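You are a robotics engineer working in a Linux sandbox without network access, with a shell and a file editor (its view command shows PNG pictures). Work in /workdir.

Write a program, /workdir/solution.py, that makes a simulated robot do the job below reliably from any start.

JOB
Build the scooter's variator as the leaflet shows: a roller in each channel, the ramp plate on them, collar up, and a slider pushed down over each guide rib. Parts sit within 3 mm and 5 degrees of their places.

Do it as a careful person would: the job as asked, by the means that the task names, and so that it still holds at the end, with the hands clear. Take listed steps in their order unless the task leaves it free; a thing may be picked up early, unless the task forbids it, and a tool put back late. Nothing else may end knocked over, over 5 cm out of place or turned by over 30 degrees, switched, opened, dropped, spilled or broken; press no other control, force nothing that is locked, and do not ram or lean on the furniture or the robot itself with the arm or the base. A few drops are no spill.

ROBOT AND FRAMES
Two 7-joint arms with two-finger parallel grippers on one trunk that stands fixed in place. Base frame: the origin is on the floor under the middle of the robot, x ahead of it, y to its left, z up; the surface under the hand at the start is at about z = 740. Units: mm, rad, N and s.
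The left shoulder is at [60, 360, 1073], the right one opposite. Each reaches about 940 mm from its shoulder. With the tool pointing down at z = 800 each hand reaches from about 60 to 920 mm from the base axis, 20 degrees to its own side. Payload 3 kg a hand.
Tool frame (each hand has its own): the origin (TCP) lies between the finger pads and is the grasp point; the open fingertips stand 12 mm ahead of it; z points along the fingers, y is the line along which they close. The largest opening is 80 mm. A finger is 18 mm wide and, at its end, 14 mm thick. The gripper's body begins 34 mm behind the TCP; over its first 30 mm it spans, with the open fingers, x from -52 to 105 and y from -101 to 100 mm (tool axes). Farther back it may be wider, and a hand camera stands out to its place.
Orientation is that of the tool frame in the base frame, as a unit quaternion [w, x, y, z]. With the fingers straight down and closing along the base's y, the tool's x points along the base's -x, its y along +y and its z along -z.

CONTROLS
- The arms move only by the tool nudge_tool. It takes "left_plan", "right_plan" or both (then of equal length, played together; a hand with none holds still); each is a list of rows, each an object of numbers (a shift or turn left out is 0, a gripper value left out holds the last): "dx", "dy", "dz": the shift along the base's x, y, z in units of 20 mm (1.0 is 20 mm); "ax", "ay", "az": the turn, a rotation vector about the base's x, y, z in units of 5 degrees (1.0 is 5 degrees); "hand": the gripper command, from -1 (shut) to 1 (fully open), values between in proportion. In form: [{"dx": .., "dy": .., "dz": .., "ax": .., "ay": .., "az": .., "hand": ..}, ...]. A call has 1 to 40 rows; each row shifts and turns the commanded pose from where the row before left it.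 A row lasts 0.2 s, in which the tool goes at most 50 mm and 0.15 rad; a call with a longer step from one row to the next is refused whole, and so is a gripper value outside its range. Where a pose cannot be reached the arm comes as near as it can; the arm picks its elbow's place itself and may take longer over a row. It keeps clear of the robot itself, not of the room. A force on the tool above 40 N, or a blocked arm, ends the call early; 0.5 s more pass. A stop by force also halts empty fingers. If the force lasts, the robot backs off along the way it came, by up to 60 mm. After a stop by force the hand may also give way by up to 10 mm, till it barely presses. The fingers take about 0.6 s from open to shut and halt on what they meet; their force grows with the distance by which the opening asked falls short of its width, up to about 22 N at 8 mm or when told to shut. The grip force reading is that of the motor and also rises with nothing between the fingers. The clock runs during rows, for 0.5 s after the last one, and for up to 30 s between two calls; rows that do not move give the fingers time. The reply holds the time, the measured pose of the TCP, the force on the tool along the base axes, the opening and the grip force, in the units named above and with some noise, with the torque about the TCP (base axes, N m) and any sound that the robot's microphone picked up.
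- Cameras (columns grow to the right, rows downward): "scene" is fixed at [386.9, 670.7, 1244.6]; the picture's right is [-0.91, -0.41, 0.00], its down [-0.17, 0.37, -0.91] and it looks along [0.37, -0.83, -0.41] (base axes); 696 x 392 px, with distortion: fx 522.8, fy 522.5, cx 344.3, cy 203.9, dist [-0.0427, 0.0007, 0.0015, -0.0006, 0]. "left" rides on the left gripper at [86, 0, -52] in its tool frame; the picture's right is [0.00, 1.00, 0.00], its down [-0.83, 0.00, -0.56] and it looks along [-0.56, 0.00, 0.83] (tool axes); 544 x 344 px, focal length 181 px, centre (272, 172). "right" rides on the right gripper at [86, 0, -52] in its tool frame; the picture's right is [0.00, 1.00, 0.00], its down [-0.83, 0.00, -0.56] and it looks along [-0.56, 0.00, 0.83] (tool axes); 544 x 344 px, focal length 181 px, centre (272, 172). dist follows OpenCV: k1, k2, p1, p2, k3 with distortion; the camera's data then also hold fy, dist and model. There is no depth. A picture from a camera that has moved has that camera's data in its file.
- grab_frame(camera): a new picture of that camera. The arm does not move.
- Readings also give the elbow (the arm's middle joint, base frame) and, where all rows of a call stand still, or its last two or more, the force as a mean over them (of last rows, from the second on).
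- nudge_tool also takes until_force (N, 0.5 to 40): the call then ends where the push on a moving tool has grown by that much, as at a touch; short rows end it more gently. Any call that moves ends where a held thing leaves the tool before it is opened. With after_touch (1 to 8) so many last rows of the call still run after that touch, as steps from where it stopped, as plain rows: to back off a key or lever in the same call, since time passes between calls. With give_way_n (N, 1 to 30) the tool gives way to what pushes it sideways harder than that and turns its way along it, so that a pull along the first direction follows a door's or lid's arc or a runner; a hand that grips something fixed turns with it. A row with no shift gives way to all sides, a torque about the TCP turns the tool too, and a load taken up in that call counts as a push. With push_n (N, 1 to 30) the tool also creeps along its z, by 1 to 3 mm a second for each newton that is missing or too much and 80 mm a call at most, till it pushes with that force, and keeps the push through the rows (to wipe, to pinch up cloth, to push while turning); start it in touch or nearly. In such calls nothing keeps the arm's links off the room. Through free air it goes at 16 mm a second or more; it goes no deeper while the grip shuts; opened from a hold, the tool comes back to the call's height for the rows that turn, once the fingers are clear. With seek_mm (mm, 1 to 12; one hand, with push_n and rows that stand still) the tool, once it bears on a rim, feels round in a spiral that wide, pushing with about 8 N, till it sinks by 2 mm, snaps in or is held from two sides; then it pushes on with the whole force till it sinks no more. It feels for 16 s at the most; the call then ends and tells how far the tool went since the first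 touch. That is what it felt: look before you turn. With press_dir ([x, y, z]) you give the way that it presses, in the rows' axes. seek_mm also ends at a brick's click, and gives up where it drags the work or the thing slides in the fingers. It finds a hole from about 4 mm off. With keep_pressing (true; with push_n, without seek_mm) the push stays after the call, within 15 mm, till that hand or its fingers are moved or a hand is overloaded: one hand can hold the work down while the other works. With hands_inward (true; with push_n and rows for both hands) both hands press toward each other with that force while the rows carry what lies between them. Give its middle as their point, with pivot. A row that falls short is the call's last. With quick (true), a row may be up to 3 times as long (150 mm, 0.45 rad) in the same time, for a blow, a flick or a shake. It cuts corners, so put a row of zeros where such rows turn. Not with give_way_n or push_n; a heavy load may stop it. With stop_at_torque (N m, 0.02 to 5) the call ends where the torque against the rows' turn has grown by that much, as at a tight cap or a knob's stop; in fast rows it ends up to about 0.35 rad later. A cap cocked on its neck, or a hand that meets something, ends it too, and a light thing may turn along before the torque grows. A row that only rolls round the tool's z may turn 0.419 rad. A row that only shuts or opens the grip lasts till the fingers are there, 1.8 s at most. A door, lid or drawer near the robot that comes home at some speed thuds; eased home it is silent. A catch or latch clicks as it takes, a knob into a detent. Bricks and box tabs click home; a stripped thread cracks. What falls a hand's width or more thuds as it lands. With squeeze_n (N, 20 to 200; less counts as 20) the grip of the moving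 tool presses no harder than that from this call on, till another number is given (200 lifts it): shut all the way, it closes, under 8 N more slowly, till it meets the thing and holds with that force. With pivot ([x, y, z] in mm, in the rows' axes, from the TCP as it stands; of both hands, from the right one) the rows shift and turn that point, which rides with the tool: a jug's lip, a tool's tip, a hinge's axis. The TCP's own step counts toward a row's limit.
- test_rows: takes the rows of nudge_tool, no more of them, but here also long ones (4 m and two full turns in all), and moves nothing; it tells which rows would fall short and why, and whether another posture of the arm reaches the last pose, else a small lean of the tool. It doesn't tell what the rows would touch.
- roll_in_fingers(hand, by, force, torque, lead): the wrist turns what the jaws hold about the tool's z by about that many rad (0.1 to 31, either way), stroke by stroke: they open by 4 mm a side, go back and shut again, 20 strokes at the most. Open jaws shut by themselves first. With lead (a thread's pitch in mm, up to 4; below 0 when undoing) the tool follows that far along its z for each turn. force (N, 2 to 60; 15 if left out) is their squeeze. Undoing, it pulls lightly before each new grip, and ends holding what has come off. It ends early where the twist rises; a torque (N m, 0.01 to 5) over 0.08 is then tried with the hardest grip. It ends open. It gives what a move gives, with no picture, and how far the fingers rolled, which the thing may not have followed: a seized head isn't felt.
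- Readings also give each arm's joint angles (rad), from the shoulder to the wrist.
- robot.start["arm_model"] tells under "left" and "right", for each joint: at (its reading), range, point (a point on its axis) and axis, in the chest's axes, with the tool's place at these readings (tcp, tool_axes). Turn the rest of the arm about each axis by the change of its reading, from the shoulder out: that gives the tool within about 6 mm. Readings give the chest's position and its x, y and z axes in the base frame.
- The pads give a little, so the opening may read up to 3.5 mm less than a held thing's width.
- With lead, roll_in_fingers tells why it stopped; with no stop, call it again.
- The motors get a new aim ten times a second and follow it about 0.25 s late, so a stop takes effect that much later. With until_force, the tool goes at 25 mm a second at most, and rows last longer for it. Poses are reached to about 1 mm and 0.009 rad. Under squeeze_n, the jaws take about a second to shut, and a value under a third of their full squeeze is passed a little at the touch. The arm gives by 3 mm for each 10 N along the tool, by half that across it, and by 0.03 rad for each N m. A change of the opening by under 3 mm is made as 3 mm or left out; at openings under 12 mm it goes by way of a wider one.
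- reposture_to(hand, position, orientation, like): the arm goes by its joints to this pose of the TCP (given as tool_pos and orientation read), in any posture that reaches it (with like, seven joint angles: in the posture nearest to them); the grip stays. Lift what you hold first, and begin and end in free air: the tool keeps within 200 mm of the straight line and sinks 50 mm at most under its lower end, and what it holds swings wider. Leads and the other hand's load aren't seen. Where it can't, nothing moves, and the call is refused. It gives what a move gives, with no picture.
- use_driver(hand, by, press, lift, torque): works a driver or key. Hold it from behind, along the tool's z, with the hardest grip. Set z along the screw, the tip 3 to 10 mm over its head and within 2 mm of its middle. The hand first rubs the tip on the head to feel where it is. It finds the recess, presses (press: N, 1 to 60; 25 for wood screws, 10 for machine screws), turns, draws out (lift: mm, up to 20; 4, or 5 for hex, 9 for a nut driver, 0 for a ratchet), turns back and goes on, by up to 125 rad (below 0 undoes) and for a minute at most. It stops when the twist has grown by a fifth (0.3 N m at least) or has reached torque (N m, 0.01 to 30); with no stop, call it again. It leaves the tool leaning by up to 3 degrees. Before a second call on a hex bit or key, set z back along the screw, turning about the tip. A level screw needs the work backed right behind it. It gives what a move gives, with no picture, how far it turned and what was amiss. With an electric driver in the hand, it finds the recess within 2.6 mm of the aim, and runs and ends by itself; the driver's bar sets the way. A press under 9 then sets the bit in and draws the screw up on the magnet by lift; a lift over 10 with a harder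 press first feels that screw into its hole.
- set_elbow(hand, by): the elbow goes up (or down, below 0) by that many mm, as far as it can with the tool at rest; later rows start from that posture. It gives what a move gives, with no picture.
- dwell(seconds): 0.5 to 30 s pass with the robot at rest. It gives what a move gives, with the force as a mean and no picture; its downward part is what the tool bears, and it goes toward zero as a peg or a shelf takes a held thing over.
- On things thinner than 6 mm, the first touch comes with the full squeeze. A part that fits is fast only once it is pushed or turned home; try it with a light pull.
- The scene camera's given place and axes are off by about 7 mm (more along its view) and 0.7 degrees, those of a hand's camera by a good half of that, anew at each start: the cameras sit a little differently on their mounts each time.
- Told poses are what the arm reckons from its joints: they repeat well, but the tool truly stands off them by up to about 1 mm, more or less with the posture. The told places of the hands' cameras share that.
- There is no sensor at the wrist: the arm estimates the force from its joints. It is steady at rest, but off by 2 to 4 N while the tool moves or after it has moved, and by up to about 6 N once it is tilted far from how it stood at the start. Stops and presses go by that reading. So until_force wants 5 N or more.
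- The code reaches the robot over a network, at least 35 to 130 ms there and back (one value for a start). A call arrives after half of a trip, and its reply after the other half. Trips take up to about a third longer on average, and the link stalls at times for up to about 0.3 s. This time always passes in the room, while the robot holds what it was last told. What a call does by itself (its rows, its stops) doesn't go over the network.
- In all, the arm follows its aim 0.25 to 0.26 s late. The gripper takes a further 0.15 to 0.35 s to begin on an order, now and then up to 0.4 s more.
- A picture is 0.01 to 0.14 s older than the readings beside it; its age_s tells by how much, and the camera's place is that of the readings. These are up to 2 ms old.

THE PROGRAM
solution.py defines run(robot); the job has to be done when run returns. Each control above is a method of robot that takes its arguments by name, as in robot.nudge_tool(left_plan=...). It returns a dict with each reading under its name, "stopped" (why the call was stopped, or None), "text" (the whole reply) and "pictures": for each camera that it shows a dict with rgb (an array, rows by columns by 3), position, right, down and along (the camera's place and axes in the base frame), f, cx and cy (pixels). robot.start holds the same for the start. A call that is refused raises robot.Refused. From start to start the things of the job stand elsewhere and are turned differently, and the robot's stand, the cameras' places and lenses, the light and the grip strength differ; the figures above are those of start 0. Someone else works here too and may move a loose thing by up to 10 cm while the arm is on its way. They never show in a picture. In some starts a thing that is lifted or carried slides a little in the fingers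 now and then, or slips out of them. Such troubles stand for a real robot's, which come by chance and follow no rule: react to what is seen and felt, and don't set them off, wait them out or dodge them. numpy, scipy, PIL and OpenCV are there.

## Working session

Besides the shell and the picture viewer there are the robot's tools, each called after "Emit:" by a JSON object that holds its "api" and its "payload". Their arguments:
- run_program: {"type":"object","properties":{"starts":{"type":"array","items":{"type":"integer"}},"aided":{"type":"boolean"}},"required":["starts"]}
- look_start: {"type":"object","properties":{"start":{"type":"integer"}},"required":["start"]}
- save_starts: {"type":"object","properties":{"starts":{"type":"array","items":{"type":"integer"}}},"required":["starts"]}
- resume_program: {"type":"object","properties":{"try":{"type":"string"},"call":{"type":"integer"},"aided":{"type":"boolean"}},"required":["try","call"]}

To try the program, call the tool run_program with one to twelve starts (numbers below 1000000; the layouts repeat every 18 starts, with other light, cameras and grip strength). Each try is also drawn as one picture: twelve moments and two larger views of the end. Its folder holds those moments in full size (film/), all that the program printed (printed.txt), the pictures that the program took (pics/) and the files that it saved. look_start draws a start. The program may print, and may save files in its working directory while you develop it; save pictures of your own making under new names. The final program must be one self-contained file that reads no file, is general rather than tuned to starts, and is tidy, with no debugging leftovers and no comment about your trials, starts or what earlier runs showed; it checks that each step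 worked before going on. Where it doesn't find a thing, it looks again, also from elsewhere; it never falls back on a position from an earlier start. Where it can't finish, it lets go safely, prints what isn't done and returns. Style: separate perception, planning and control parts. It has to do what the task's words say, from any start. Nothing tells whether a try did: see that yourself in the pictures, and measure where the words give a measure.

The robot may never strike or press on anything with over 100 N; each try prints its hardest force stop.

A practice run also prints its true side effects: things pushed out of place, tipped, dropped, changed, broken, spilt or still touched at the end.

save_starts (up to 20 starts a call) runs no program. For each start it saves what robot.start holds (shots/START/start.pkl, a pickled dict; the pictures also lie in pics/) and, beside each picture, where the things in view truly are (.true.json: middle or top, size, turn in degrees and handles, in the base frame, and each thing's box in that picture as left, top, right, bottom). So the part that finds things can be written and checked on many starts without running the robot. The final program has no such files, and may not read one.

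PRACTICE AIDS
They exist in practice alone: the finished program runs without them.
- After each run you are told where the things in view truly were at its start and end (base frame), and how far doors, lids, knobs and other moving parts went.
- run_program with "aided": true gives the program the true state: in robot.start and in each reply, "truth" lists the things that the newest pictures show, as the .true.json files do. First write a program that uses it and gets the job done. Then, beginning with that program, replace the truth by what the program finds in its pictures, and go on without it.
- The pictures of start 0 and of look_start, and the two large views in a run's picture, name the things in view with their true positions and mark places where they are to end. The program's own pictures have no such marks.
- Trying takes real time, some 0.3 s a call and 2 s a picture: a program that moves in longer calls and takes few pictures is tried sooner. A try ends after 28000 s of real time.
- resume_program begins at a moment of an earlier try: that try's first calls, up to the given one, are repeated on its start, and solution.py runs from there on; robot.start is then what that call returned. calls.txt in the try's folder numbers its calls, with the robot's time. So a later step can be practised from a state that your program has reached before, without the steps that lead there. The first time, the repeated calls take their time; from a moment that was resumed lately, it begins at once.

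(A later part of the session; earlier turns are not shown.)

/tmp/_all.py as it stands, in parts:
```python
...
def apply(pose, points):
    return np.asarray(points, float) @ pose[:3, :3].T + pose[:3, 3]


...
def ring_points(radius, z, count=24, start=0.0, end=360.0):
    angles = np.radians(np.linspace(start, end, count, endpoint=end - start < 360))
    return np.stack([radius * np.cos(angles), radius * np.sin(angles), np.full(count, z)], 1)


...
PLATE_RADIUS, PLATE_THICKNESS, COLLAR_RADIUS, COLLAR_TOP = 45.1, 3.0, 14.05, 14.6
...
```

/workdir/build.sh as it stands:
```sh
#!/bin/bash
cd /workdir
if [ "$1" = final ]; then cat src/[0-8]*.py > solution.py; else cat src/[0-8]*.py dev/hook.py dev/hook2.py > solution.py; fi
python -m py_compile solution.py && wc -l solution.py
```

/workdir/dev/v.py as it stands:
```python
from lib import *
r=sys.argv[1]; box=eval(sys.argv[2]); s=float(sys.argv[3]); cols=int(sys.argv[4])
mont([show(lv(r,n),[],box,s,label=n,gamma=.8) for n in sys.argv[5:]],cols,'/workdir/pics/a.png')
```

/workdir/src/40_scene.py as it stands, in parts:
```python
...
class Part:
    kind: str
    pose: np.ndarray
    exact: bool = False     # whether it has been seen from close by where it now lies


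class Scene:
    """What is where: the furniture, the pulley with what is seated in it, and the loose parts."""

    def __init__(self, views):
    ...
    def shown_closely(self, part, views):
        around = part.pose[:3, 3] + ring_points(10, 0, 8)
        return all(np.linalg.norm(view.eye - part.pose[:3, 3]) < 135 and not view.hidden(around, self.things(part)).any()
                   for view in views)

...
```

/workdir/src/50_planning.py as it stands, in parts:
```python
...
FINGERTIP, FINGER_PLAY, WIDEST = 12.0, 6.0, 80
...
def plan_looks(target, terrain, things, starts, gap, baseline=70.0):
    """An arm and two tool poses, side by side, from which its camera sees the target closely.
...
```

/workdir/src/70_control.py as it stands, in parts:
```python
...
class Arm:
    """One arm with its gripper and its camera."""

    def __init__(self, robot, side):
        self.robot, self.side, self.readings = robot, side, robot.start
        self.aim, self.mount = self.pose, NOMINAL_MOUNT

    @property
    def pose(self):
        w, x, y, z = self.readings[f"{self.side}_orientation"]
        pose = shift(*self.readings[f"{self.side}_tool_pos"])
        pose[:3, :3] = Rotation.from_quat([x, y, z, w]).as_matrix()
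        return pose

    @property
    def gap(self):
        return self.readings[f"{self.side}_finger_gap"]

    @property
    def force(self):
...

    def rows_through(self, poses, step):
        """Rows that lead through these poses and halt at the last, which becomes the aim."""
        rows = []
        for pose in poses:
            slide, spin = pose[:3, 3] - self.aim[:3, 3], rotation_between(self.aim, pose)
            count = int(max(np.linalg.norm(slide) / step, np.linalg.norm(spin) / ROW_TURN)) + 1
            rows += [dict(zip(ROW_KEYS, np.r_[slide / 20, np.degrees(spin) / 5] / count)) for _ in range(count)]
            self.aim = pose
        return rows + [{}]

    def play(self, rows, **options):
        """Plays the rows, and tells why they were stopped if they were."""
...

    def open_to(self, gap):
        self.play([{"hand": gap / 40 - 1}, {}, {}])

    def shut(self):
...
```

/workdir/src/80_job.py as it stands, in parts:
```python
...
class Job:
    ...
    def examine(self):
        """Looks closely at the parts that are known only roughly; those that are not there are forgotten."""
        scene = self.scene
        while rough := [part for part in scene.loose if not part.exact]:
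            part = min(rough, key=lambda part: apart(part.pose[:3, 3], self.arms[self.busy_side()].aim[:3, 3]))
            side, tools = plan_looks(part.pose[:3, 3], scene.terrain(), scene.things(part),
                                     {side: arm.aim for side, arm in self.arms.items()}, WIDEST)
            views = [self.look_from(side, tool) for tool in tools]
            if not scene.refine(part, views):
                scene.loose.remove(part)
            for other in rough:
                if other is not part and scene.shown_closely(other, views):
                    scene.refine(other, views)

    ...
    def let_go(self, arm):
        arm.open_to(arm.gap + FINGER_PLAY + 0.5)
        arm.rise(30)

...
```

```bash
cd /workdir; cut -c1-260 runs/014_start0/trace.txt
```

```text
  #1 t2.5 r n9 d[-156.9, -17.9, -13.7]   -> [440.3, -300.5, 1059.8] F[0.4, -1.1, 0.7] gap 79.9 0.0  
  #2 t5.2 l n10 d[108.9, -63.1, -75.6]   -> [669.5, 150.0, 986.8] F[0.7, 1.5, -1.5] gap 79.9 0.0  
  #4 look left [669.4 150.  986.8] roll 0 lean -15 F [ 0.4  1.9 -0.9] gap 79.9
  #5 t10.1 l n15 d[-229.9, 150.0, 73.0]   -> [439.9, 300.0, 1059.8] F[2.4, -1.6, -0.5] gap 79.9 0.0  
  #6 t13.9 r n15 d[229.9, 150.0, -73.0]   -> [669.1, -149.4, 986.4] F[0.1, -1.5, 0.6] gap 79.9 0.0  
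  #8 look right [ 669.1 -149.5  986.8] roll -0 lean -15 F [-0.1 -1.4  0.4] gap 79.9
  #9 t18.1 r n11 d[29.8, -93.9, -118.6]   -> [699.9, -244.1, 868.5] F[-0.8, -1.9, 1.3] gap 79.9 0.1  
  #11 look right [ 699.9 -244.   868.6] roll -0 lean -20 F [-0.7 -1.9  1.3] gap 79.9
  #12 t22.4 r n12 d[-0.0, 190.0, 0.0]   -> [699.5, -53.9, 868.2] F[1.8, 0.3, 1.2] gap 79.9 0.0  
  #14 look right [699.4 -53.9 868.2] roll -0 lean -20 F [1.9 0.3 1.1] gap 79.9
  #15 t30.7 r n32 d[76.6, 0.0, -5.2]   -> [776.5, -52.8, 862.6] F[-0.2, -1.6, 2.9] gap 79.9 0.1  
  #17 look right [776.5 -53.  862.8] roll -180 lean -25 F [-0.2 -1.5  2.9] gap 79.9
  #18 t35.2 r n13 d[0.0, -190.0, 0.0]   -> [776.4, -243.8, 862.8] F[-1.0, -1.3, 0.7] gap 79.9 0.0  
  #20 look right [ 776.4 -243.8  862.8] roll -180 lean -25 F [-1.  -1.3  0.8] gap 79.9
  #21 t42.9 r n29 d[-336.2, -56.1, 196.8]   -> [439.9, -299.9, 1060.2] F[-0.6, -2.0, 2.6] gap 79.9 0.0  
  #22 t47.6 l n20 d[259.6, -163.9, -191.6]   -> [699.6, 136.3, 868.1] F[1.2, 2.0, -0.4] gap 79.9 0.1  
  #24 look left [699.6 136.3 868.2] roll -0 lean -20 F [ 1.2  2.  -0.4] gap 79.9
  #25 t55.9 l n32 d[76.6, 0.0, -5.2]   -> [776.2, 136.3, 863.0] F[2.0, 1.8, -2.3] gap 79.9 0.1  
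  #27 look left [776.3 136.4 863.1] roll -180 lean -25 F [ 2.   1.7 -2.5] gap 79.9
calibrate_mount ([4.2, -2.6, 3.0], [-0.1, -0.2, -0.0]) 0.86 
calibrate_mount ([2.4, -0.5, -1.2], [0.6, 0.1, -0.1]) 0.87 
find_loose [('p', [804, -215, 764], 0), ('r', [799, 155, 768], 0), ('r', [799, 100, 768], 0), ('r', [719, 100, 768], 0), ('r', [799, 45, 768], 0), ('r', [719, 155, 768], 0), ('r', [719, 45, 767], 0), ('s', [621, -4, 762], 0), ('s', [762, 84, 763], 0), ('s', [8
  #28 t69.3 l n7 d[-31.5, -15.9, -68.5]   -> [744.5, 120.5, 794.4] F[0.7, 2.6, -0.2] gap 79.9 0.0  
  #30 look left [744.6 120.6 794.6] roll -180 lean -0 F [ 0.7  2.4 -0.2] gap 79.9
  #31 t72.5 l n6 d[0.0, 70.0, 0.0]   -> [744.6, 190.4, 794.5] F[1.8, 0.4, 0.2] gap 79.9 0.0  
  #33 look left [744.7 190.2 794.5] roll -180 lean -0 F [2.  0.5 0.2] gap 79.9
refine roller True ([798.5, 155.4, 768.5], [90.1, 0.0, -0.0]) 
refine roller True ([799.3, 100.6, 768.9], [89.6, -0.0, 0.0]) 
  #34 t76.6 l n8 d[-80.3, -0.2, -0.4]   -> [664.3, 190.2, 794.4] F[1.5, -0.9, 0.9] gap 79.9 0.1  
  #36 look left [664.2 190.3 794.3] roll -180 lean -0 F [ 1.5 -0.8  0.9] gap 79.9
  #37 t79.6 l n6 d[0.0, -70.0, 0.0]   -> [664.1, 119.5, 794.2] F[0.9, 1.6, -1.7] gap 79.9 0.0  
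  #39 look left [664.2 119.9 794.3] roll 180 lean -0 F [ 1.1  1.5 -1.5] gap 79.9
refine roller True ([718.9, 155.3, 768.3], [91.4, 0.0, 0.0]) 
refine roller True ([719.2, 100.4, 768.7], [88.9, -0.0, 0.0]) 
  #40 t83.1 l n5 d[0.2, -40.1, -0.4]   -> [664.3, 80.2, 793.6] F[4.3, 1.1, -3.2] gap 79.9 0.1  
  #42 look left [664.4  80.4 793.7] roll -180 lean -0 F [ 4.3  1.1 -3.4] gap 79.9
  #43 t86.1 l n6 d[0.0, -70.0, 0.0]   -> [664.1, 9.8, 793.8] F[2.3, 0.4, -2.5] gap 79.9 0.1  
  #45 look left [664.3  10.2 793.9] roll -180 lean -0 F [ 2.3  0.5 -2.7] gap 79.9
refine roller True ([718.8, 45.4, 768.3], [90.4, -0.0, -0.0]) 
  #46 t90.2 l n9 d[-98.3, 21.0, -5.4]   -> [565.8, 31.1, 788.4] F[1.3, -1.0, -2.5] gap 79.9 0.0  
  #48 look left [565.8  31.1 788.4] roll -180 lean -0 F [ 1.3 -1.  -2.6] gap 79.9
  #49 t93.2 l n6 d[0.0, -70.0, 0.0]   -> [565.5, -38.8, 787.8] F[1.4, -0.4, -2.4] gap 79.9 0.1  
  #51 look left [565.7 -38.6 787.9] roll -180 lean -0 F [ 1.4 -0.5 -2.5] gap 79.9
refine slider True ([620.4, -4.0, 762.8], [-111.4, -0.0, 0.0]) 
  #52 t98.0 l n10 d[132.2, 88.3, 19.8]   -> [697.8, 49.6, 808.7] F[2.4, -1.1, -3.0] gap 79.9 0.1  
  #54 look left [697.7  49.4 808.6] roll 180 lean 12 F [ 2.5 -1.2 -2.9] gap 79.9
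  #55 t101.1 l n6 d[0.0, 70.0, 0.0]   -> [697.9, 119.3, 807.8] F[0.9, 0.4, -2.6] gap 79.9 0.0  
  #57 look left [697.9 119.  808.2] roll 180 lean 12 F [ 0.8  0.3 -2.6] gap 79.9
refine slider True ([762.1, 84.3, 763.0], [179.4, 0.0, -0.0]) 
  #58 t105.4 l n6 d[38.4, -14.0, -7.8]   -> [736.3, 105.2, 800.2] F[2.5, 0.6, -2.5] gap 79.9 0.0  
  #60 look left [736.4 105.1 800.4] roll 160 lean -0 F [ 1.8  0.9 -2.9] gap 79.9
  #61 t108.5 l n6 d[-23.9, -65.8, 0.0]   -> [712.6, 39.4, 800.7] F[1.9, -2.9, -1.0] gap 79.9 0.1  
  #63 look left [712.8  39.8 800.6] roll 160 lean -0 F [ 0.9 -2.  -1. ] gap 79.9
refine roller True ([798.8, 45.4, 768.3], [90.3, 0.0, 0.0]) 
  #64 t116.7 l n30 d[-272.9, 260.7, 259.5]   -> [439.8, 301.3, 1059.6] F[3.0, -0.2, -1.7] gap 79.9 0.1  
  #65 t123.0 r n28 d[345.3, 147.8, -215.6]   -> [784.5, -153.0, 845.4] F[-1.0, 0.1, -0.2] gap 79.9 0.2  
  #67 look right [ 784.5 -153.1  845.5] roll 180 lean -0 F [-0.8  0.   0.1] gap 79.9
  #68 t126.0 r n6 d[0.0, 70.0, 0.0]   -> [784.0, -82.4, 845.4] F[-0.4, 0.6, 2.9] gap 79.9 0.0  
  #70 look right [783.9 -82.3 845.6] roll 180 lean -0 F [-0.3  0.5  3. ] gap 79.9
refine slider True ([859.9, -117.5, 762.9], [5.0, -0.0, -0.0]) 
!! take_stock there is no place to look from
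!! assemble there is no place to look from
!! withdraw the right arm refused: 1.1600000000000001 is not a number from -1 to 1
```

```bash
cd /workdir; cat > dev/sub.py <<'E'
def sub(p,a,b,cnt=1):
    p='/workdir/'+p
    s=open(p).read(); assert a in s,(p,a); open(p,'w').write(s.replace(a,b,cnt))
def between(p,a,b,new):
    p='/workdir/'+p
    s=open(p).read(); i=s.index(a); j=s.index(b,i) if b else len(s); open(p,'w').write(s[:i]+new+s[j:])
E
cd dev; python - <<'E'
from sub import *
sub('src/40_scene.py','''close by where it now lies
''','''close by where it now lies

    @property
    def middle(self):
        return apply(self.pose, (0, 0, COLLAR_TOP / 2 if self.kind == "plate" else 0))
''')
sub('src/40_scene.py','around = part.pose[:3, 3] + ring_points(10, 0, 8)','around = part.middle + ring_points(10, 0, 8)')
sub('src/80_job.py','plan_looks(part.pose[:3, 3],','plan_looks(part.middle,')
sub('src/70_control.py','''    def open_to(self, gap):
        self.play([{"hand": gap / 40 - 1}, {}, {}])
''','''    def open_to(self, gap):
        self.play([{"hand": min(gap / 40 - 1, 1.0)}, {}, {}])
''')
sub('src/70_control.py','''    def rows_through''','''    @property
    def gripping(self):
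        return self.readings[f"{self.side}_finger_force"] > 6

    def rows_through''')
sub('src/80_job.py','''        arm.open_to(arm.gap + FINGER_PLAY + 0.5)
''','''        if arm.gripping:
            arm.open_to(arm.gap + FINGER_PLAY + 0.5)
''')
E
cd ..; ./build.sh
```

```text
1717 solution.py
```

Emit:
{"api": "run_program", "payload": {"starts": [0], "aided": true}}

```text
start 0: the program ran to its end; ended at 2332 s after 1068 calls; force stops 3, the hardest at 45 N; side effects: none; picture: runs/015_start0/film.png
truly, at the start (base frame, mm): roller weight middle [799.0, 155.0, 768.0], turned -90.0 degrees; roller weight middle [799.0, 100.0, 768.0], turned -90.0 degrees; roller weight middle [799.0, 45.0, 768.0], turned -90.0 degrees; roller weight middle [719.0, 155.0, 768.0], turned -90.0 degrees; roller weight middle [719.0, 100.0, 768.0], turned -90.0 degrees; roller weight middle [719.0, 45.0, 768.0], turned -90.0 degrees; ramp plate middle [804.0, -215.0, 771.0], turned -50.0 degrees; guide slider middle [762.0, 84.0, 762.0], turned 179.0 degrees; guide slider middle [860.0, -117.0, 762.0], turned 4.0 degrees; guide slider middle [620.0, -4.0, 762.0], turned -111.0 degrees; variator pulley middle [769.0, -50.0, 799.0], turned -90.0 degrees; variator board middle [744.0, -50.0, 780.0], turned -90.0 degrees
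truly, at the end (base frame, mm): roller weight middle [793.0, -39.0, 802.0], turned 144.0 degrees; roller weight middle [789.0, -64.0, 804.0], turned 43.0 degrees; roller weight middle [796.0, -76.0, 812.0], turned -36.0 degrees; roller weight middle [771.0, -24.0, 798.0], turned -93.0 degrees; roller weight middle [747.0, -36.0, 798.0], turned -37.0 degrees; roller weight middle [745.0, -62.0, 798.0], turned -153.0 degrees; ramp plate middle [804.0, -215.0, 771.0], turned -50.0 degrees; guide slider middle [762.0, 84.0, 762.0], turned 179.0 degrees; guide slider middle [860.0, -117.0, 762.0], turned 4.0 degrees; guide slider middle [620.0, -4.0, 762.0], turned -111.0 degrees
Setback: the left arm did not get there (stopped in row 14 (left hand): the held thing left the tool; the commanded pose is now the measured one).
Setback: the roller does not sit in its place.
Setback: the right arm did not get there (out of reach).
Setback: the left arm did not get there (out of reach).
Setback: the right arm did not get there (out of reach).
Setback: the right arm did not get there (out of reach).
Setback: the left arm did not get there (out of reach).
Setback: the right arm did not get there (out of reach).
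Setback: the right arm did not get there (out of reach).
Setback: the left arm did not get there (out of reach).
Setback: no roller is to be had.
Setback: the right arm did not get there (out of reach).
Setback: no roller is to be had.
Setback: the right arm did not get there (out of reach).
calls 1068 real 1776 cpu 273
```

```bash
cd /workdir; grep -n -m1 '===' runs/015_start0/trace.txt; awk '/===/{f=1} f' runs/015_start0/trace.txt | head -120 | cut -c1-250
```

```text
67:plan_leg === roller left w14 aside 0 from ([798.9, 100.6, 768.8], [90.3, -0.0, 0.0]) seat 4 cost 9.0 lean -0->15 target [793. -64. 806.] (5.0s)
plan_leg === roller left w14 aside 0 from ([798.9, 100.6, 768.8], [90.3, -0.0, 0.0]) seat 4 cost 9.0 lean -0->15 target [793. -64. 806.] (5.0s)
  #77 t147.1 r n23 d[-299.5, -93.3, 262.5]   -> [438.7, -300.8, 1060.1] F[1.5, 0.5, 1.2] gap 79.9 0.1  
  #78 t152.8 l n22 d[358.9, -195.9, -253.2] [np.float64(20.0)]  -> [798.3, 106.1, 806.5] F[0.8, -1.8, -0.7] gap 20.4 0.0  
  #80 look left [798.6 106.3 807.1] roll -90 lean 0 F [ 0.7 -1.5 -0.2] gap 20.4
  #81 t155.2 l n3 d[0.3, 0.3, -10.8]   -> [798.8, 106.0, 796.4] F[0.7, 1.2, 0.2] gap 20.4 0.0  
  #82 t156.2 l n2 d[0.2, -1.0, -0.3]   -> [799.0, 105.0, 796.2] F[2.8, 0.5, -1.3] gap 20.4 0.1  
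  #83 t157.9 l n6 d[0.0, 0.0, -14.0]  {'until_force': 8} -> [798.7, 105.2, 781.7] F[0.8, 0.0, -1.4] gap 20.4 0.0  
  #84 t159.5 l n3 d[0.0, 0.0, 0.0] [0.0]  -> [798.9, 105.4, 781.9] F[1.1, 0.4, -0.9] gap 13.4 21.5  
pick found ([799.3, 100.9, 769.0], [91.1, -0.0, 0.0]) held ([-4.5, -0.0, 12.9], [180.0, 0.0, 180.0]) plan [-3.5, -0.0, 13.0] 
  #85 t161.5 l n7 d[0.0, 0.0, 15.0]   -> [799.4, 105.1, 797.1] F[1.3, 1.0, -2.8] gap 13.4 21.7  
  #86 t164.9 l n19 d[-13.1, -163.4, 34.1]   -> [785.1, -48.1, 852.5] F[3.1, 0.8, -2.4] gap 0.0 14.9 stopped in row 14 (left hand): the held thing left the tool; the commanded pose is now the measured one ['stopped in row 14 (left hand): the held thin
!! aim_at_seat the left arm did not get there (stopped in row 14 (left hand): the held thing left the tool; the commanded pose is now the measured one)
!! assemble the left arm did not get there (stopped in row 14 (left hand): the held thing left the tool; the commanded pose is now the measured one)
  #87 t166.5 l n3 d[0.0, 0.0, 0.0] [6.5]  -> [784.8, -48.4, 852.5] F[1.9, 0.0, -2.3] gap 6.0 0.1  
  #88 t168.4 l n7 d[0.0, 0.0, 30.0]   -> [785.1, -47.9, 882.9] F[2.1, -1.4, -2.2] gap 6.0 0.0  
withdraw done 
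  #89 t173.8 l n19 d[-65.4, -23.5, -40.7] [80.0]  -> [719.9, -71.4, 842.1] F[1.7, -0.2, -2.8] gap 79.9 0.0  
  #91 look left [719.9 -71.4 842.2] roll -135 lean -15 F [ 1.7 -0.3 -2.8] gap 79.9
  #92 t177.1 l n7 d[0.8, -34.7, -11.0]   -> [720.3, -106.0, 831.0] F[1.8, -0.8, -1.6] gap 79.9 0.0  
  #94 look left [ 720.3 -105.9  831. ] roll -150 lean -25 F [ 1.8 -0.7 -1.7] gap 79.9
refit_pulley ([769.0, -50.0, 754.7], [60.1, -0.0, 0.0]) 
fit_in_seat plate 0 ([-0.0, -0.2, 0.6], [-2.9, -0.1, 0.1]) sup 0.37 len 723 col 0.00 
fit_in_seat roller 0 ([-0.2, -0.8, 3.8], [-0.2, -0.0, -2.0]) sup 0.60 len 193 col 0.00 
fit_in_seat roller 1 ([-0.5, 0.1, -5.1], [-1.6, 0.0, 0.1]) sup 0.26 len 46 col 0.00 
fit_in_seat roller 2 ([-0.8, 0.1, -4.0], [0.4, -0.0, -1.9]) sup 0.27 len 49 col 0.00 
fit_in_seat roller 3 ([0.6, 0.6, 6.0], [-0.1, 0.0, 2.0]) sup 0.64 len 203 col 0.00 
fit_in_seat roller 4 ([-1.5, 0.3, 4.5], [0.1, -0.0, 1.3]) sup 0.36 len 107 col 1.00 
fit_in_seat roller 5 ([-0.2, 0.1, -4.3], [-0.3, -0.0, 1.4]) sup 0.23 len 52 col 0.00 
inspect done 
  #95 t183.9 l n23 d[-47.8, 125.9, 40.3]   -> [672.9, 20.5, 870.7] F[2.3, 0.3, -1.9] gap 79.9 0.1  
  #97 look left [672.8  20.4 870.8] roll -0 lean -20 F [ 2.2  0.4 -2. ] gap 79.9
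  #98 t187.8 l n10 d[-0.0, 190.0, 0.0]   -> [673.0, 210.2, 871.1] F[1.4, -0.8, -3.2] gap 79.9 0.2  
  #100 look left [673.  209.8 871. ] roll -0 lean -20 F [ 1.4 -0.8 -3.2] gap 79.9
  #101 t195.5 l n29 d[76.6, 0.0, -5.2]   -> [749.4, 210.0, 865.4] F[1.5, 2.1, -1.8] gap 79.9 0.1  
  #103 look left [749.4 209.9 865.6] roll -180 lean -25 F [ 2.   1.6 -2. ] gap 79.9
  #104 t199.4 l n10 d[0.0, -190.0, 0.0]   -> [749.0, 19.3, 865.5] F[2.1, 2.0, -2.4] gap 79.9 0.0  
  #106 look left [749.2  19.8 865.4] roll -180 lean -25 F [ 2.3  1.8 -2.5] gap 79.9
  #107 t208.0 l n34 d[-309.3, 280.3, 194.1]   -> [440.1, 299.7, 1059.1] F[0.7, -0.7, 0.3] gap 79.9 0.0  
  #108 t212.0 r n16 d[232.7, 129.7, -188.9]   -> [671.4, -171.0, 870.9] F[1.0, -0.8, -0.1] gap 79.9 0.1  
  #110 look right [ 671.4 -171.   871.3] roll 0 lean -20 F [ 1.3 -1.  -0.2] gap 79.9
  #111 t219.7 r n29 d[76.6, -0.0, -5.2]   -> [748.4, -171.3, 866.8] F[1.4, -0.6, 1.9] gap 79.9 0.0  
  #113 look right [ 748.4 -171.3  866.8] roll -180 lean -25 F [ 1.5 -0.6  1.8] gap 79.9
find_loose [('p', [804, -215, 764], 1), ('r', [799, 45, 768], 1), ('r', [799, 155, 769], 1), ('r', [719, 155, 768], 1), ('r', [719, 100, 769], 1), ('r', [719, 45, 768], 1), ('s', [620, -4, 763], 1), ('s', [762, 84, 763], 1), ('s', [860, -117, 763], 1
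  #114 t228.9 r n7 d[-50.1, 92.3, -24.2]   -> [697.4, -78.2, 842.2] F[1.1, -0.7, 1.8] gap 79.9 0.0  
  #116 look right [697.6 -78.7 842.2] roll -180 lean -15 F [ 1.1 -0.7  1.6] gap 79.9
  #117 t232.0 r n5 d[0.0, 56.0, 0.0]   -> [698.0, -22.9, 842.0] F[2.3, -0.2, 1.2] gap 79.9 0.0  
  #119 look right [697.9 -22.9 842. ] roll -180 lean -15 F [ 2.3 -0.2  1.2] gap 79.9
refit_pulley ([768.8, -50.2, 754.5], [59.9, -0.0, 0.0]) 
fit_in_seat plate 0 ([0.5, -0.3, 0.6], [-1.9, 0.7, 0.3]) sup 0.37 len 746 col 0.00 
fit_in_seat roller 0 ([-0.8, 0.4, 6.7], [-0.0, -0.0, 3.2]) sup 0.71 len 268 col 0.00 
fit_in_seat roller 1 ([-0.6, 0.0, -4.7], [-1.3, -0.0, -0.9]) sup 0.26 len 45 col 0.00 
fit_in_seat roller 2 ([-0.5, 0.1, -4.7], [1.7, -0.0, 1.2]) sup 0.27 len 48 col 0.00 
fit_in_seat roller 3 ([-0.4, -0.4, 8.5], [-0.0, -0.0, -3.6]) sup 0.72 len 300 col 0.00 
fit_in_seat roller 4 ([-0.2, 0.1, 0.1], [0.6, -0.0, 0.9]) sup 0.27 len 76 col 1.00 
fit_in_seat roller 5 ([-0.5, 0.0, -4.9], [-1.2, 0.0, 1.7]) sup 0.25 len 56 col 0.00 
inspect done 
  #120 t242.2 r n40 d[3.1, -277.1, 25.4]   -> [700.9, -300.0, 868.0] F[0.3, 0.0, 0.1] gap 79.9 0.1  
  #121 t244.1 r n7 d[10.4, -11.2, 4.0]   -> [711.4, -310.6, 872.7] F[1.2, -0.4, 0.4] gap 79.9 0.0  
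  #123 look right [ 711.6 -310.7  872.8] roll 0 lean -20 F [ 1.3 -0.4  0.3] gap 79.9
  #124 t248.0 r n10 d[0.0, 190.0, 0.0]   -> [711.6, -120.1, 872.1] F[0.5, -1.6, 1.8] gap 79.9 0.0  
  #126 look right [ 711.7 -120.4  872.2] roll 0 lean -20 F [ 0.6 -1.7  1.7] gap 79.9
  #127 t255.7 r n29 d[76.6, 0.0, -5.2]   -> [788.1, -120.5, 868.1] F[0.5, -0.6, 1.1] gap 79.9 0.1  
  #129 look right [ 788.1 -120.4  868.1] roll -180 lean -25 F [ 0.6 -0.3  1.5] gap 79.9
  #130 t259.5 r n10 d[-0.0, -190.0, 0.0]   -> [787.6, -310.8, 867.9] F[0.3, -0.3, 1.5] gap 79.9 0.2  
  #132 look right [ 787.7 -310.4  868. ] roll -180 lean -25 F [ 0.3 -0.2  1.5] gap 79.9
  #133 t267.4 r n30 d[-349.3, 10.3, 194.1]   -> [438.3, -300.7, 1062.5] F[-0.8, 0.3, -0.7] gap 79.9 0.1  
  #134 t271.9 l n19 d[272.7, -230.3, -188.9]   -> [712.9, 69.2, 870.1] F[2.0, -1.0, -2.5] gap 79.9 0.2  
  #136 look left [713.2  69.5 870.6] roll -0 lean -20 F [ 1.  -0.6 -2.3] gap 79.9
  #137 t279.5 l n29 d[76.6, -0.0, -5.2]   -> [790.3, 69.3, 865.5] F[1.1, -0.2, 0.1] gap 79.9 0.0  
  #139 look left [790.3  69.3 865.5] roll 180 lean -25 F [ 1.2 -0.1  0.1] gap 79.9
find_loose [('p', [804, -215, 764], 1), ('r', [719, 155, 768], 1), ('r', [719, 100, 769], 1), ('r', [719, 45, 768], 1), ('r', [799, 155, 769], 1), ('r', [799, 45, 768], 1), ('s', [860, -117, 763], 1), ('s', [762, 84, 763], 1), ('s', [620, -4, 763], 1
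  #140 t291.5 l n7 d[-88.0, -73.8, -24.4]   -> [701.8, -4.5, 840.5] F[2.9, 0.2, -1.3] gap 79.9 0.1  
  #142 look left [701.6  -4.3 840.7] roll 165 lean -15 F [ 1.5  0.6 -1.4] gap 79.9
  #143 t294.4 l n5 d[0.0, -56.0, 0.0]   -> [701.6, -60.8, 840.3] F[0.9, 0.3, -2.5] gap 79.9 0.0  
  #145 look left [701.7 -60.6 840.3] roll 165 lean -15 F [ 0.9  0.4 -2.8] gap 79.9
refit_pulley ([769.1, -49.7, 754.3], [60.1, -0.0, 0.0]) 
fit_in_seat plate 0 ([0.5, -0.4, 0.6], [-1.3, 1.1, 0.4]) sup 0.36 len 719 col 0.00 
fit_in_seat roller 0 ([-0.9, -0.2, 7.2], [0.0, 0.0, -1.0]) sup 0.66 len 211 col 0.00 
fit_in_seat roller 1 ([-0.8, 0.1, -4.9], [-0.4, -0.0, -0.4]) sup 0.26 len 45 col 0.00 
fit_in_seat roller 2 ([-0.6, 0.0, -4.9], [2.7, 0.0, -0.1]) sup 0.26 len 49 col 0.00 
fit_in_seat roller 3 ([1.3, -0.1, 7.2], [0.4, 0.0, -1.7]) sup 0.65 len 242 col 0.00 
fit_in_seat roller 4 ([-0.4, -0.1, 0.5], [-0.4, 0.0, -0.5]) sup 0.23 len 77 col 1.00 
fit_in_seat roller 5 ([0.3, 0.0, -5.1], [-2.5, 0.0, 2.0]) sup 0.23 len 54 col 0.00 
inspect done 
  #146 t302.5 l n29 d[-3.6, 199.8, 29.6]   -> [698.1, 139.2, 868.6] F[1.9, -1.0, -0.9] gap 79.9 0.2  
  #148 look left [698.2 139.  868.9] roll -0 lean -20 F [ 1.9 -1.  -1. ] gap 79.9
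  #149 t310.2 l n29 d[76.6, 0.0, -5.2]   -> [774.5, 139.1, 864.2] F[3.2, -0.5, -1.8] gap 79.9 0.0  
  #151 look left [774.8 139.1 864. ] roll 180 lean -25 F [ 4.1 -0.5 -1.8] gap 79.9
  #152 t317.8 l n28 d[-334.3, 160.3, 194.1]   -> [440.2, 299.6, 1059.4] F[2.6, -0.9, -2.9] gap 79.9 0.1  
  #153 t321.7 r n16 d[257.7, 59.7, -188.9]   -> [696.1, -240.5, 872.9] F[0.4, -1.0, 1.0] gap 79.9 0.1  
  #155 look right [ 696.1 -240.8  873.2] roll -0 lean -20 F [ 0.7 -1.1  1.3] gap 79.9
  #156 t325.6 r n10 d[0.0, 190.0, 0.0]   -> [696.2, -50.0, 873.4] F[0.2, -0.8, 0.4] gap 79.9 0.0  
  #158 look right [696.4 -50.4 873.6] roll 0 lean -20 F [ 0.3 -0.9  0.3] gap 79.9
  #159 t333.4 r n29 d[76.6, 0.0, -5.2]   -> [773.2, -50.1, 868.3] F[1.6, -2.3, 1.1] gap 79.9 0.2  
  #161 look right [773.2 -50.2 868.4] roll -180 lean -25 F [ 1.5 -2.3  1.2] gap 79.9
  #162 t337.5 r n10 d[0.0, -190.0, 0.0]   -> [772.9, -240.7, 868.4] F[-0.1, -0.3, -0.5] gap 79.9 0.1  
  #164 look right [ 773.  -240.7  868.3] roll -180 lean -25 F [-0.1 -0.4 -0.5] gap 79.9
find_loose [('p', [804, -215, 764], 1), ('r', [719, 45, 768], 1), ('r', [799, 155, 769], 1), ('r', [799, 45, 768], 1), ('r', [719, 100, 769], 1), ('r', [719, 155, 768], 1), ('s', [620, -4, 763], 1), ('s', [762, 84, 763], 1), ('s', [860, -117, 763], 1
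take_stock done (25.3s)
plan_leg === roller left w14 aside 0 from ([798.9, 45.4, 768.3], [90.2, -0.0, -0.0]) seat 4 cost 9.6 lean 10->15 target [793. -63. 804.] (4.4s)
  #165 t355.5 r n29 d[-334.3, -59.7, 194.1]   -> [438.6, -300.0, 1063.6] F[0.5, -0.9, -0.7] gap 79.9 0.0  
  #166 t361.5 l n22 d[358.9, -248.8, -253.6] [np.float64(20.0)]  -> [799.7, 50.0, 805.5] F[1.0, 1.6, -3.6] gap 20.2 0.1  
  #168 look left [799.7  50.1 805.7] roll -90 lean 10 F [ 1.   1.6 -3.5] gap 20.2
  #169 t363.8 l n3 d[0.3, -0.1, -10.9]   -> [799.4, 50.3, 794.6] F[2.2, 0.7, -1.2] gap 20.2 0.1  
  #170 t365.6 l n6 d[0.0, 0.0, -14.0]  {'until_force': 8} -> [800.0, 50.5, 780.9] F[1.0, -0.5, -2.4] gap 20.2 0.0  
  #171 t367.2 l n3 d[0.0, 0.0, 0.0] [0.0]  -> [800.0, 50.6, 780.9] F[1.1, -0.5, -2.3] gap 13.4 21.8  
pick found ([799.4, 45.2, 768.4], [91.1, -0.0, -0.0]) held ([-3.1, -0.0, 13.3], [180.0, 0.0, 180.0]) plan [-3.5, -0.0, 14.0] 
  #172 t369.3 l n7 d[0.0, 0.0, 15.0]   -> [799.3, 50.3, 795.6] F[1.9, -1.5, -3.3] gap 13.4 22.2  
  #173 t373.8 l n19 d[-11.8, -111.4, 33.5]   -> [788.4, -62.0, 831.8] F[2.8, -0.7, 1.7] gap 13.2 22.2  
  #175 look left [788.5 -62.  831.8] roll -30 lean 15 F [ 2.7 -0.6  1.6] gap 13.2
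refit_pulley ([769.6, -50.2, 754.7], [60.2, -0.0, 0.0]) 
aim_at_seat in hand ([-2.8, 0.0, 12.9], [-0.5, 0.0, 1.2]) vs [-3.1, -0.0, 13.3] sup 0.61 
  #176 t376.2 l n3 d[0.6, -0.4, -8.6]   -> [790.3, -62.4, 830.6] F[0.3, 1.5, 14.6] gap 13.2 21.8  
  #177 t377.2 l n2 d[-1.4, 1.0, -5.5]   -> [790.5, -62.1, 830.0] F[4.0, -0.5, 18.3] gap 13.2 22.4  
  #178 t378.1 l n2 d[-2.0, 1.1, -5.2]   -> [789.3, -61.2, 828.7] F[2.5, -0.9, 23.6] gap 13.4 22.0  
  #179 t379.1 l n2 d[0.3, -0.3, -4.4]   -> [789.5, -61.3, 828.2] F[-2.2, 2.4, 29.9] gap 13.4 22.4  
  #180 t380.1 l n2 d[-1.7, 0.8, -4.1]   -> [788.9, -61.1, 827.6] F[-0.1, 1.8, 34.9] gap 13.4 22.0  
  #181 t381.1 l n2 d[0.5, -0.4, -3.7]   -> [788.4, -60.8, 819.9] F[-1.1, 2.3, 27.0] gap 13.4 22.1  
  #182 t382.1 l n2 d[-1.8, 1.0, 0.9]   -> [787.4, -60.6, 819.5] F[5.0, -1.0, 24.4] gap 13.7 22.5  
  #183 t383.1 l n2 d[1.4, -0.7, 1.1]   -> [787.7, -60.7, 819.5] F[0.6, -0.2, 24.0] gap 13.4 22.0  
```

```bash
cd /workdir/dev; python v.py 15 "(172,60,372,300)" 2.6 3 91 94 116 119 142 175; grep -n -E "===|!!|stopped" ../runs/015_start0/trace.txt | cut -c1-220 | head -70
```

```text
67:plan_leg === roller left w14 aside 0 from ([798.9, 100.6, 768.8], [90.3, -0.0, 0.0]) seat 4 cost 9.0 lean -0->15 target [793. -64. 806.] (5.0s)
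77:  #86 t164.9 l n19 d[-13.1, -163.4, 34.1]   -> [785.1, -48.1, 852.5] F[3.1, 0.8, -2.4] gap 0.0 14.9 stopped in row 14 (left hand): the held thing left the tool; the commanded pose is now the measured one ['stopped in 
78:!! aim_at_seat the left arm did not get there (stopped in row 14 (left hand): the held thing left the tool; the commanded pose is now the measured one)
79:!! assemble the left arm did not get there (stopped in row 14 (left hand): the held thing left the tool; the commanded pose is now the measured one)
166:plan_leg === roller left w14 aside 0 from ([798.9, 45.4, 768.3], [90.2, -0.0, -0.0]) seat 4 cost 9.6 lean 10->15 target [793. -63. 804.] (4.4s)
205:!! assemble the roller does not sit in its place
233:!! take_stock the right arm did not get there (out of reach)
234:!! assemble the right arm did not get there (out of reach)
320:plan_leg === roller left w14 aside 0 from ([719.0, 155.2, 768.4], [90.4, 0.0, 0.0]) seat 4 cost 9.1 lean 0->-15 target [792. -65. 804.] (3.6s)
331:!! aim_at_seat the left arm did not get there (out of reach)
334:!! assemble the left arm did not get there (out of reach)
426:plan_leg === roller right w14 aside 0 from ([715.9, 154.8, 768.6], [88.1, 0.0, -0.0]) seat 0 cost 9.2 lean 20->0 target [769. -22. 804.] (3.4s)
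448:plan_leg === roller right w14 aside 0 from ([719.2, 100.1, 768.6], [90.1, 0.0, 0.0]) seat 4 cost 8.0 lean 5->-0 target [792. -64. 804.] (2.3s)
459:!! aim_at_seat the right arm did not get there (out of reach)
467:!! assemble the right arm did not get there (out of reach)
472:!! inspect the right arm did not get there (out of reach)
473:!! take_stock the right arm did not get there (out of reach)
474:!! assemble the right arm did not get there (out of reach)
564:plan_leg === roller left w14 aside 0 from ([798.7, 155.5, 768.5], [91.7, 0.0, 0.0]) seat 4 cost 8.5 lean 0->15 target [792. -65. 804.] (2.6s)
575:!! aim_at_seat the left arm did not get there (out of reach)
578:!! assemble the left arm did not get there (out of reach)
670:plan_leg === roller right w14 aside 0 from ([719.4, 100.0, 768.8], [90.1, -0.0, 0.0]) seat 4 cost 8.4 lean 5->-0 target [791. -65. 804.] (2.6s)
682:!! aim_at_seat the right arm did not get there (out of reach)
689:!! assemble the right arm did not get there (out of reach)
780:plan_leg === roller right w14 aside 0 from ([720.0, 100.2, 768.9], [90.7, 0.0, 0.0]) seat 4 cost 8.4 lean 5->-0 target [792. -65. 804.] (2.7s)
792:!! aim_at_seat the right arm did not get there (out of reach)
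795:!! assemble the right arm did not get there (out of reach)
886:plan_leg === roller right w14 aside 0 from ([715.5, 100.0, 768.8], [89.8, 0.0, -0.0]) seat 4 cost 7.8 lean 5->-0 target [792. -65. 804.] (3.0s)
888:!! pick the left arm did not get there (out of reach)
889:!! assemble the left arm did not get there (out of reach)
978:plan_leg === roller left w14 aside 0 from ([797.0, 155.0, 768.7], [92.2, 0.0, 0.0]) seat 4 cost 8.7 lean 0->15 target [792. -65. 806.] (2.8s)
997:  #905 t1986.9 l n2 d[0.2, -0.4, -2.3]   -> [790.2, -62.1, 828.9] F[-5.5, 3.9, 6.5] gap 13.4 22.4 stopped in row 2 (left hand): the force on the tool passed its limit at 42 N (the readings are from after the stop); t
998:  #906 t1988.6 l n7 d[-8.4, -2.2, -31.1]   -> [789.4, -63.4, 829.4] F[0.5, 0.9, 2.7] gap 13.4 22.1 stopped in row 6 (left hand): the force on the tool passed its limit at 45 N (the readings are from after the stop); 
999:  #907 t1990.3 l n8 d[-7.7, -0.9, -36.1]   -> [789.7, -63.8, 829.7] F[-4.4, 2.7, 3.8] gap 13.4 21.9 stopped in row 6 (left hand): the force on the tool passed its limit at 43 N (the readings are from after the stop);
1018:plan_leg === roller left w14 aside 0 from ([715.7, 99.9, 768.6], [92.3, 0.0, 0.0]) seat 1 cost 9.6 lean 0->5 target [746. -35. 805.] (2.2s)
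1038:plan_leg === roller right w14 aside 0 from ([719.1, 45.3, 768.3], [89.9, -0.0, 0.0]) seat 2 cost 9.3 lean 0->-0 target [745. -63. 805.] 
1065:!! assemble no roller is to be had
1082:!! take_stock the right arm did not get there (out of reach)
1083:!! assemble the right arm did not get there (out of reach)
1168:!! assemble no roller is to be had
1194:!! take_stock the right arm did not get there (out of reach)
1195:!! assemble the right arm did not get there (out of reach)
```

View /workdir/pics/a.png

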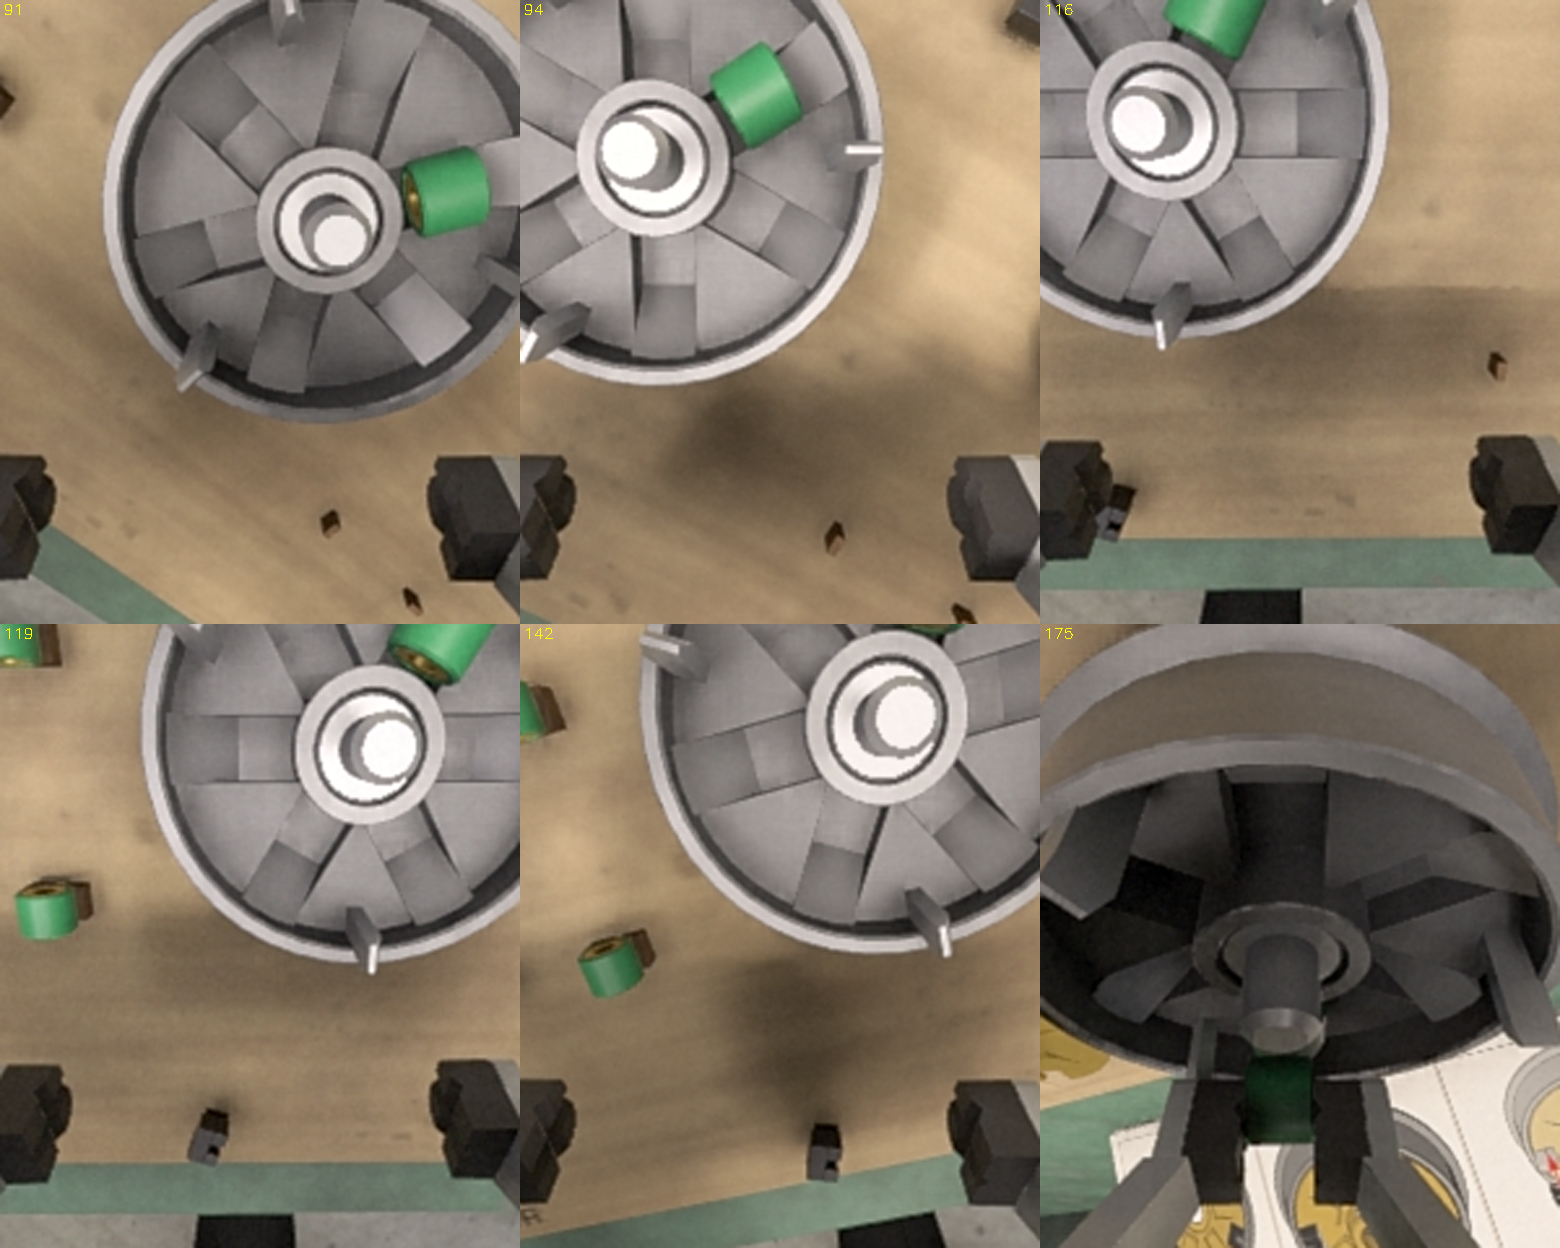

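```bash
cd /workdir; T=runs/015_start0/trace.txt; for r in 229,233 327,334 456,467 470,472 886,888 990,1003; do sed -n ${r}p $T | cut -c1-330; echo; done; grep -E '^(22[0-9]|23[0-2]) ' runs/015_start0/calls.txt | cut -c1-200 | head; grep "#86 " $T
```

```text
  #214 t439.7 l n34 d[-309.3, 280.3, 194.1]   -> [441.3, 298.3, 1057.9] F[0.8, -1.0, -3.7] gap 79.9 0.0  
  #215 t443.6 r n16 d[232.7, 129.7, -188.9]   -> [671.0, -170.2, 874.7] F[1.0, -1.3, 0.3] gap 79.9 0.0  
  #217 look right [ 671.  -170.3  874.4] roll 0 lean -20 F [ 1.2 -1.2  0.3] gap 79.9
  #218 t451.3 r n29 d[76.6, -0.0, -5.2]   -> [747.8, -170.3, 869.7] F[1.0, -0.3, 0.4] gap 79.9 0.1  
!! take_stock the right arm did not get there (out of reach)

  #303 t639.6 l n3 d[0.0, 0.0, 0.0] [0.0]  -> [718.5, 151.3, 782.3] F[2.3, -0.4, -1.3] gap 13.2 21.9  
pick found ([718.5, 154.4, 768.3], [89.8, 0.0, 0.0]) held ([3.1, -0.0, 14.0], [180.0, 0.0, 180.0]) plan [3.5, -0.0, 14.0] 
  #304 t641.6 l n7 d[0.0, 0.0, 15.0]   -> [718.2, 151.8, 797.1] F[0.4, -0.5, -2.3] gap 13.2 22.0  
  #305 t647.3 l n25 d[69.0, -214.4, 32.3]   -> [787.9, -62.4, 840.3] F[-9.6, 7.7, 16.1] gap 13.2 22.3  
!! aim_at_seat the left arm did not get there (out of reach)
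  #306 t649.8 l n10 d[0.0, 0.0, 25.0]   -> [787.3, -63.0, 854.0] F[2.0, -1.4, -3.1] gap 13.2 22.0  
  #307 t655.9 l n27 d[-69.5, 213.6, -67.7]   -> [717.8, 150.5, 786.5] F[2.1, -1.2, -1.4] gap 13.2 22.2  
!! assemble the left arm did not get there (out of reach)

pick found ([719.1, 99.4, 768.8], [89.4, 0.0, 0.0]) held ([-6.3, -0.0, 13.4], [180.0, 0.0, 180.0]) plan [-6.5, -0.0, 13.0] 
  #420 t898.6 r n7 d[0.0, 0.0, 15.0]   -> [719.3, 90.9, 796.5] F[-0.9, 0.5, 1.4] gap 13.2 21.5  
  #421 t904.3 r n25 d[67.7, -150.2, 37.9]   -> [785.6, -55.8, 837.3] F[-4.6, 2.4, 6.0] gap 13.2 22.1  
!! aim_at_seat the right arm did not get there (out of reach)
  #422 t906.9 r n10 d[0.0, 0.0, 25.0]   -> [786.6, -58.8, 859.2] F[1.0, 0.3, 1.4] gap 13.2 22.1  
  #423 t912.9 r n27 d[-66.5, 147.8, -65.4]   -> [719.7, 89.2, 794.2] F[-0.1, -0.2, 1.6] gap 13.2 21.4  
  #424 t914.1 r n3 d[0.0, 0.0, -7.0]   -> [719.9, 88.9, 787.1] F[0.4, -0.9, 2.4] gap 13.2 22.4  
  #425 t915.1 r n2 d[-0.5, 1.9, 1.7]   -> [719.7, 90.9, 789.1] F[0.4, 0.7, 2.4] gap 13.2 21.4  
  #426 t916.1 r n2 d[-0.4, 0.1, 0.5]   -> [719.7, 90.9, 789.1] F[0.5, 0.7, 2.3] gap 13.2 21.5  
  #427 t917.1 r n2 d[-0.4, 1.9, 0.5]   -> [718.8, 92.8, 789.8] F[0.6, 0.0, 2.4] gap 13.2 22.2  
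  #428 t919.7 r n10 d[0.0, 0.0, -8.0]  {'until_force': 6} -> [719.2, 93.0, 782.2] F[-0.2, -0.9, 3.7] gap 13.2 21.8  
!! assemble the right arm did not get there (out of reach)

withdraw done 
  #431 t926.8 r n10 d[15.8, -112.8, 27.0] [80.0]  -> [734.7, -20.4, 839.1] F[-1.2, -0.8, -0.4] gap 79.9 0.1  
!! inspect the right arm did not get there (out of reach)

plan_leg === roller right w14 aside 0 from ([715.5, 100.0, 768.8], [89.8, 0.0, -0.0]) seat 4 cost 7.8 lean 5->-0 target [792. -65. 804.] (3.0s)
  #806 t1769.8 l n34 d[-309.3, 280.3, 194.1]   -> [441.0, 296.7, 1057.1] F[1.0, -2.1, 0.1] gap 79.9 0.1  
!! pick the left arm did not get there (out of reach)

refit_pulley ([769.8, -50.6, 755.2], [57.0, -0.0, 0.0]) 
aim_at_seat in hand ([-3.3, 0.1, 12.2], [0.4, -0.0, -0.1]) vs [-3.2, -0.0, 12.4] sup 0.49 
  #900 t1981.7 l n3 d[1.2, -1.0, -8.7]   -> [788.0, -59.8, 832.8] F[-12.1, 9.1, 16.3] gap 13.4 22.2  
  #901 t1982.9 l n3 d[-0.2, -1.4, -6.5]   -> [789.3, -61.0, 829.2] F[-9.7, 8.3, 21.0] gap 13.4 22.3  
  #902 t1983.9 l n2 d[-1.5, -0.4, -4.3]   -> [788.9, -61.3, 828.2] F[-8.9, 7.3, 26.1] gap 13.4 22.4  
  #903 t1984.8 l n2 d[0.3, -1.2, -3.7]   -> [789.1, -61.9, 827.7] F[-10.9, 10.8, 30.6] gap 13.4 21.9  
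  #904 t1985.9 l n2 d[-1.6, 0.3, -3.4]   -> [789.0, -62.6, 825.9] F[-5.1, 7.8, 33.7] gap 13.4 22.0  
  #905 t1986.9 l n2 d[0.2, -0.4, -2.3]   -> [790.2, -62.1, 828.9] F[-5.5, 3.9, 6.5] gap 13.4 22.4 stopped in row 2 (left hand): the force on the tool passed its limit at 42 N (the readings are from after the stop); the commanded pose is now the measured one ['stops so far: 1, the hardest at 42 N', 'stopped in row 2 (left hand): 
  #906 t1988.6 l n7 d[-8.4, -2.2, -31.1]   -> [789.4, -63.4, 829.4] F[0.5, 0.9, 2.7] gap 13.4 22.1 stopped in row 6 (left hand): the force on the tool passed its limit at 45 N (the readings are from after the stop); the commanded pose is now the measured one ['stops so far: 2, the hardest at 45 N', 'stopped in row 6 (left hand):
  #907 t1990.3 l n8 d[-7.7, -0.9, -36.1]   -> [789.7, -63.8, 829.7] F[-4.4, 2.7, 3.8] gap 13.4 21.9 stopped in row 6 (left hand): the force on the tool passed its limit at 43 N (the readings are from after the stop); the commanded pose is now the measured one ['stops so far: 3, the hardest at 45 N', 'stopped in row 6 (left hand)
  #908 t1992.3 l n7 d[0.0, 0.0, -5.0]  {'until_force': 8} -> [789.6, -63.4, 829.2] F[-4.5, 2.4, 7.5] gap 13.4 21.5  ['stops so far: 3, the hardest at 45 N']
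  #909 t1994.7 l n3 d[0.0, 0.0, 0.0] [19.9]  -> [789.4, -62.9, 830.1] F[1.9, -2.2, -1.5] gap 19.4 0.1  ['stops so far: 3, the hardest at 45 N']
  #910 t1996.7 l n7 d[0.0, 0.0, 30.0]   -> [789.0, -64.2, 853.2] F[0.0, 0.5, -1.8] gap 19.4 0.0  ['stops so far: 3, the hardest at 45 N']
  #912 look left [789.4 -63.9 852.9] roll -33 lean 17 F [ 1.2  1.7 -2.6] gap 19.4

220 455.6 s nudge_tool
221 456.6 s dwell
222 456.9 s grab_frame
223 458.6 s nudge_tool
224 459.7 s dwell
225 459.8 s grab_frame
226 468.9 s nudge_tool
227 470.8 s nudge_tool
228 471.9 s dwell
229 472.0 s grab_frame
  #86 t164.9 l n19 d[-13.1, -163.4, 34.1]   -> [785.1, -48.1, 852.5] F[3.1, 0.8, -2.4] gap 0.0 14.9 stopped in row 14 (left hand): the held thing left the tool; the commanded pose is now the measured one ['stopped in row 14 (left hand): the held thing left the tool; the commanded pose is now the measured one']
```

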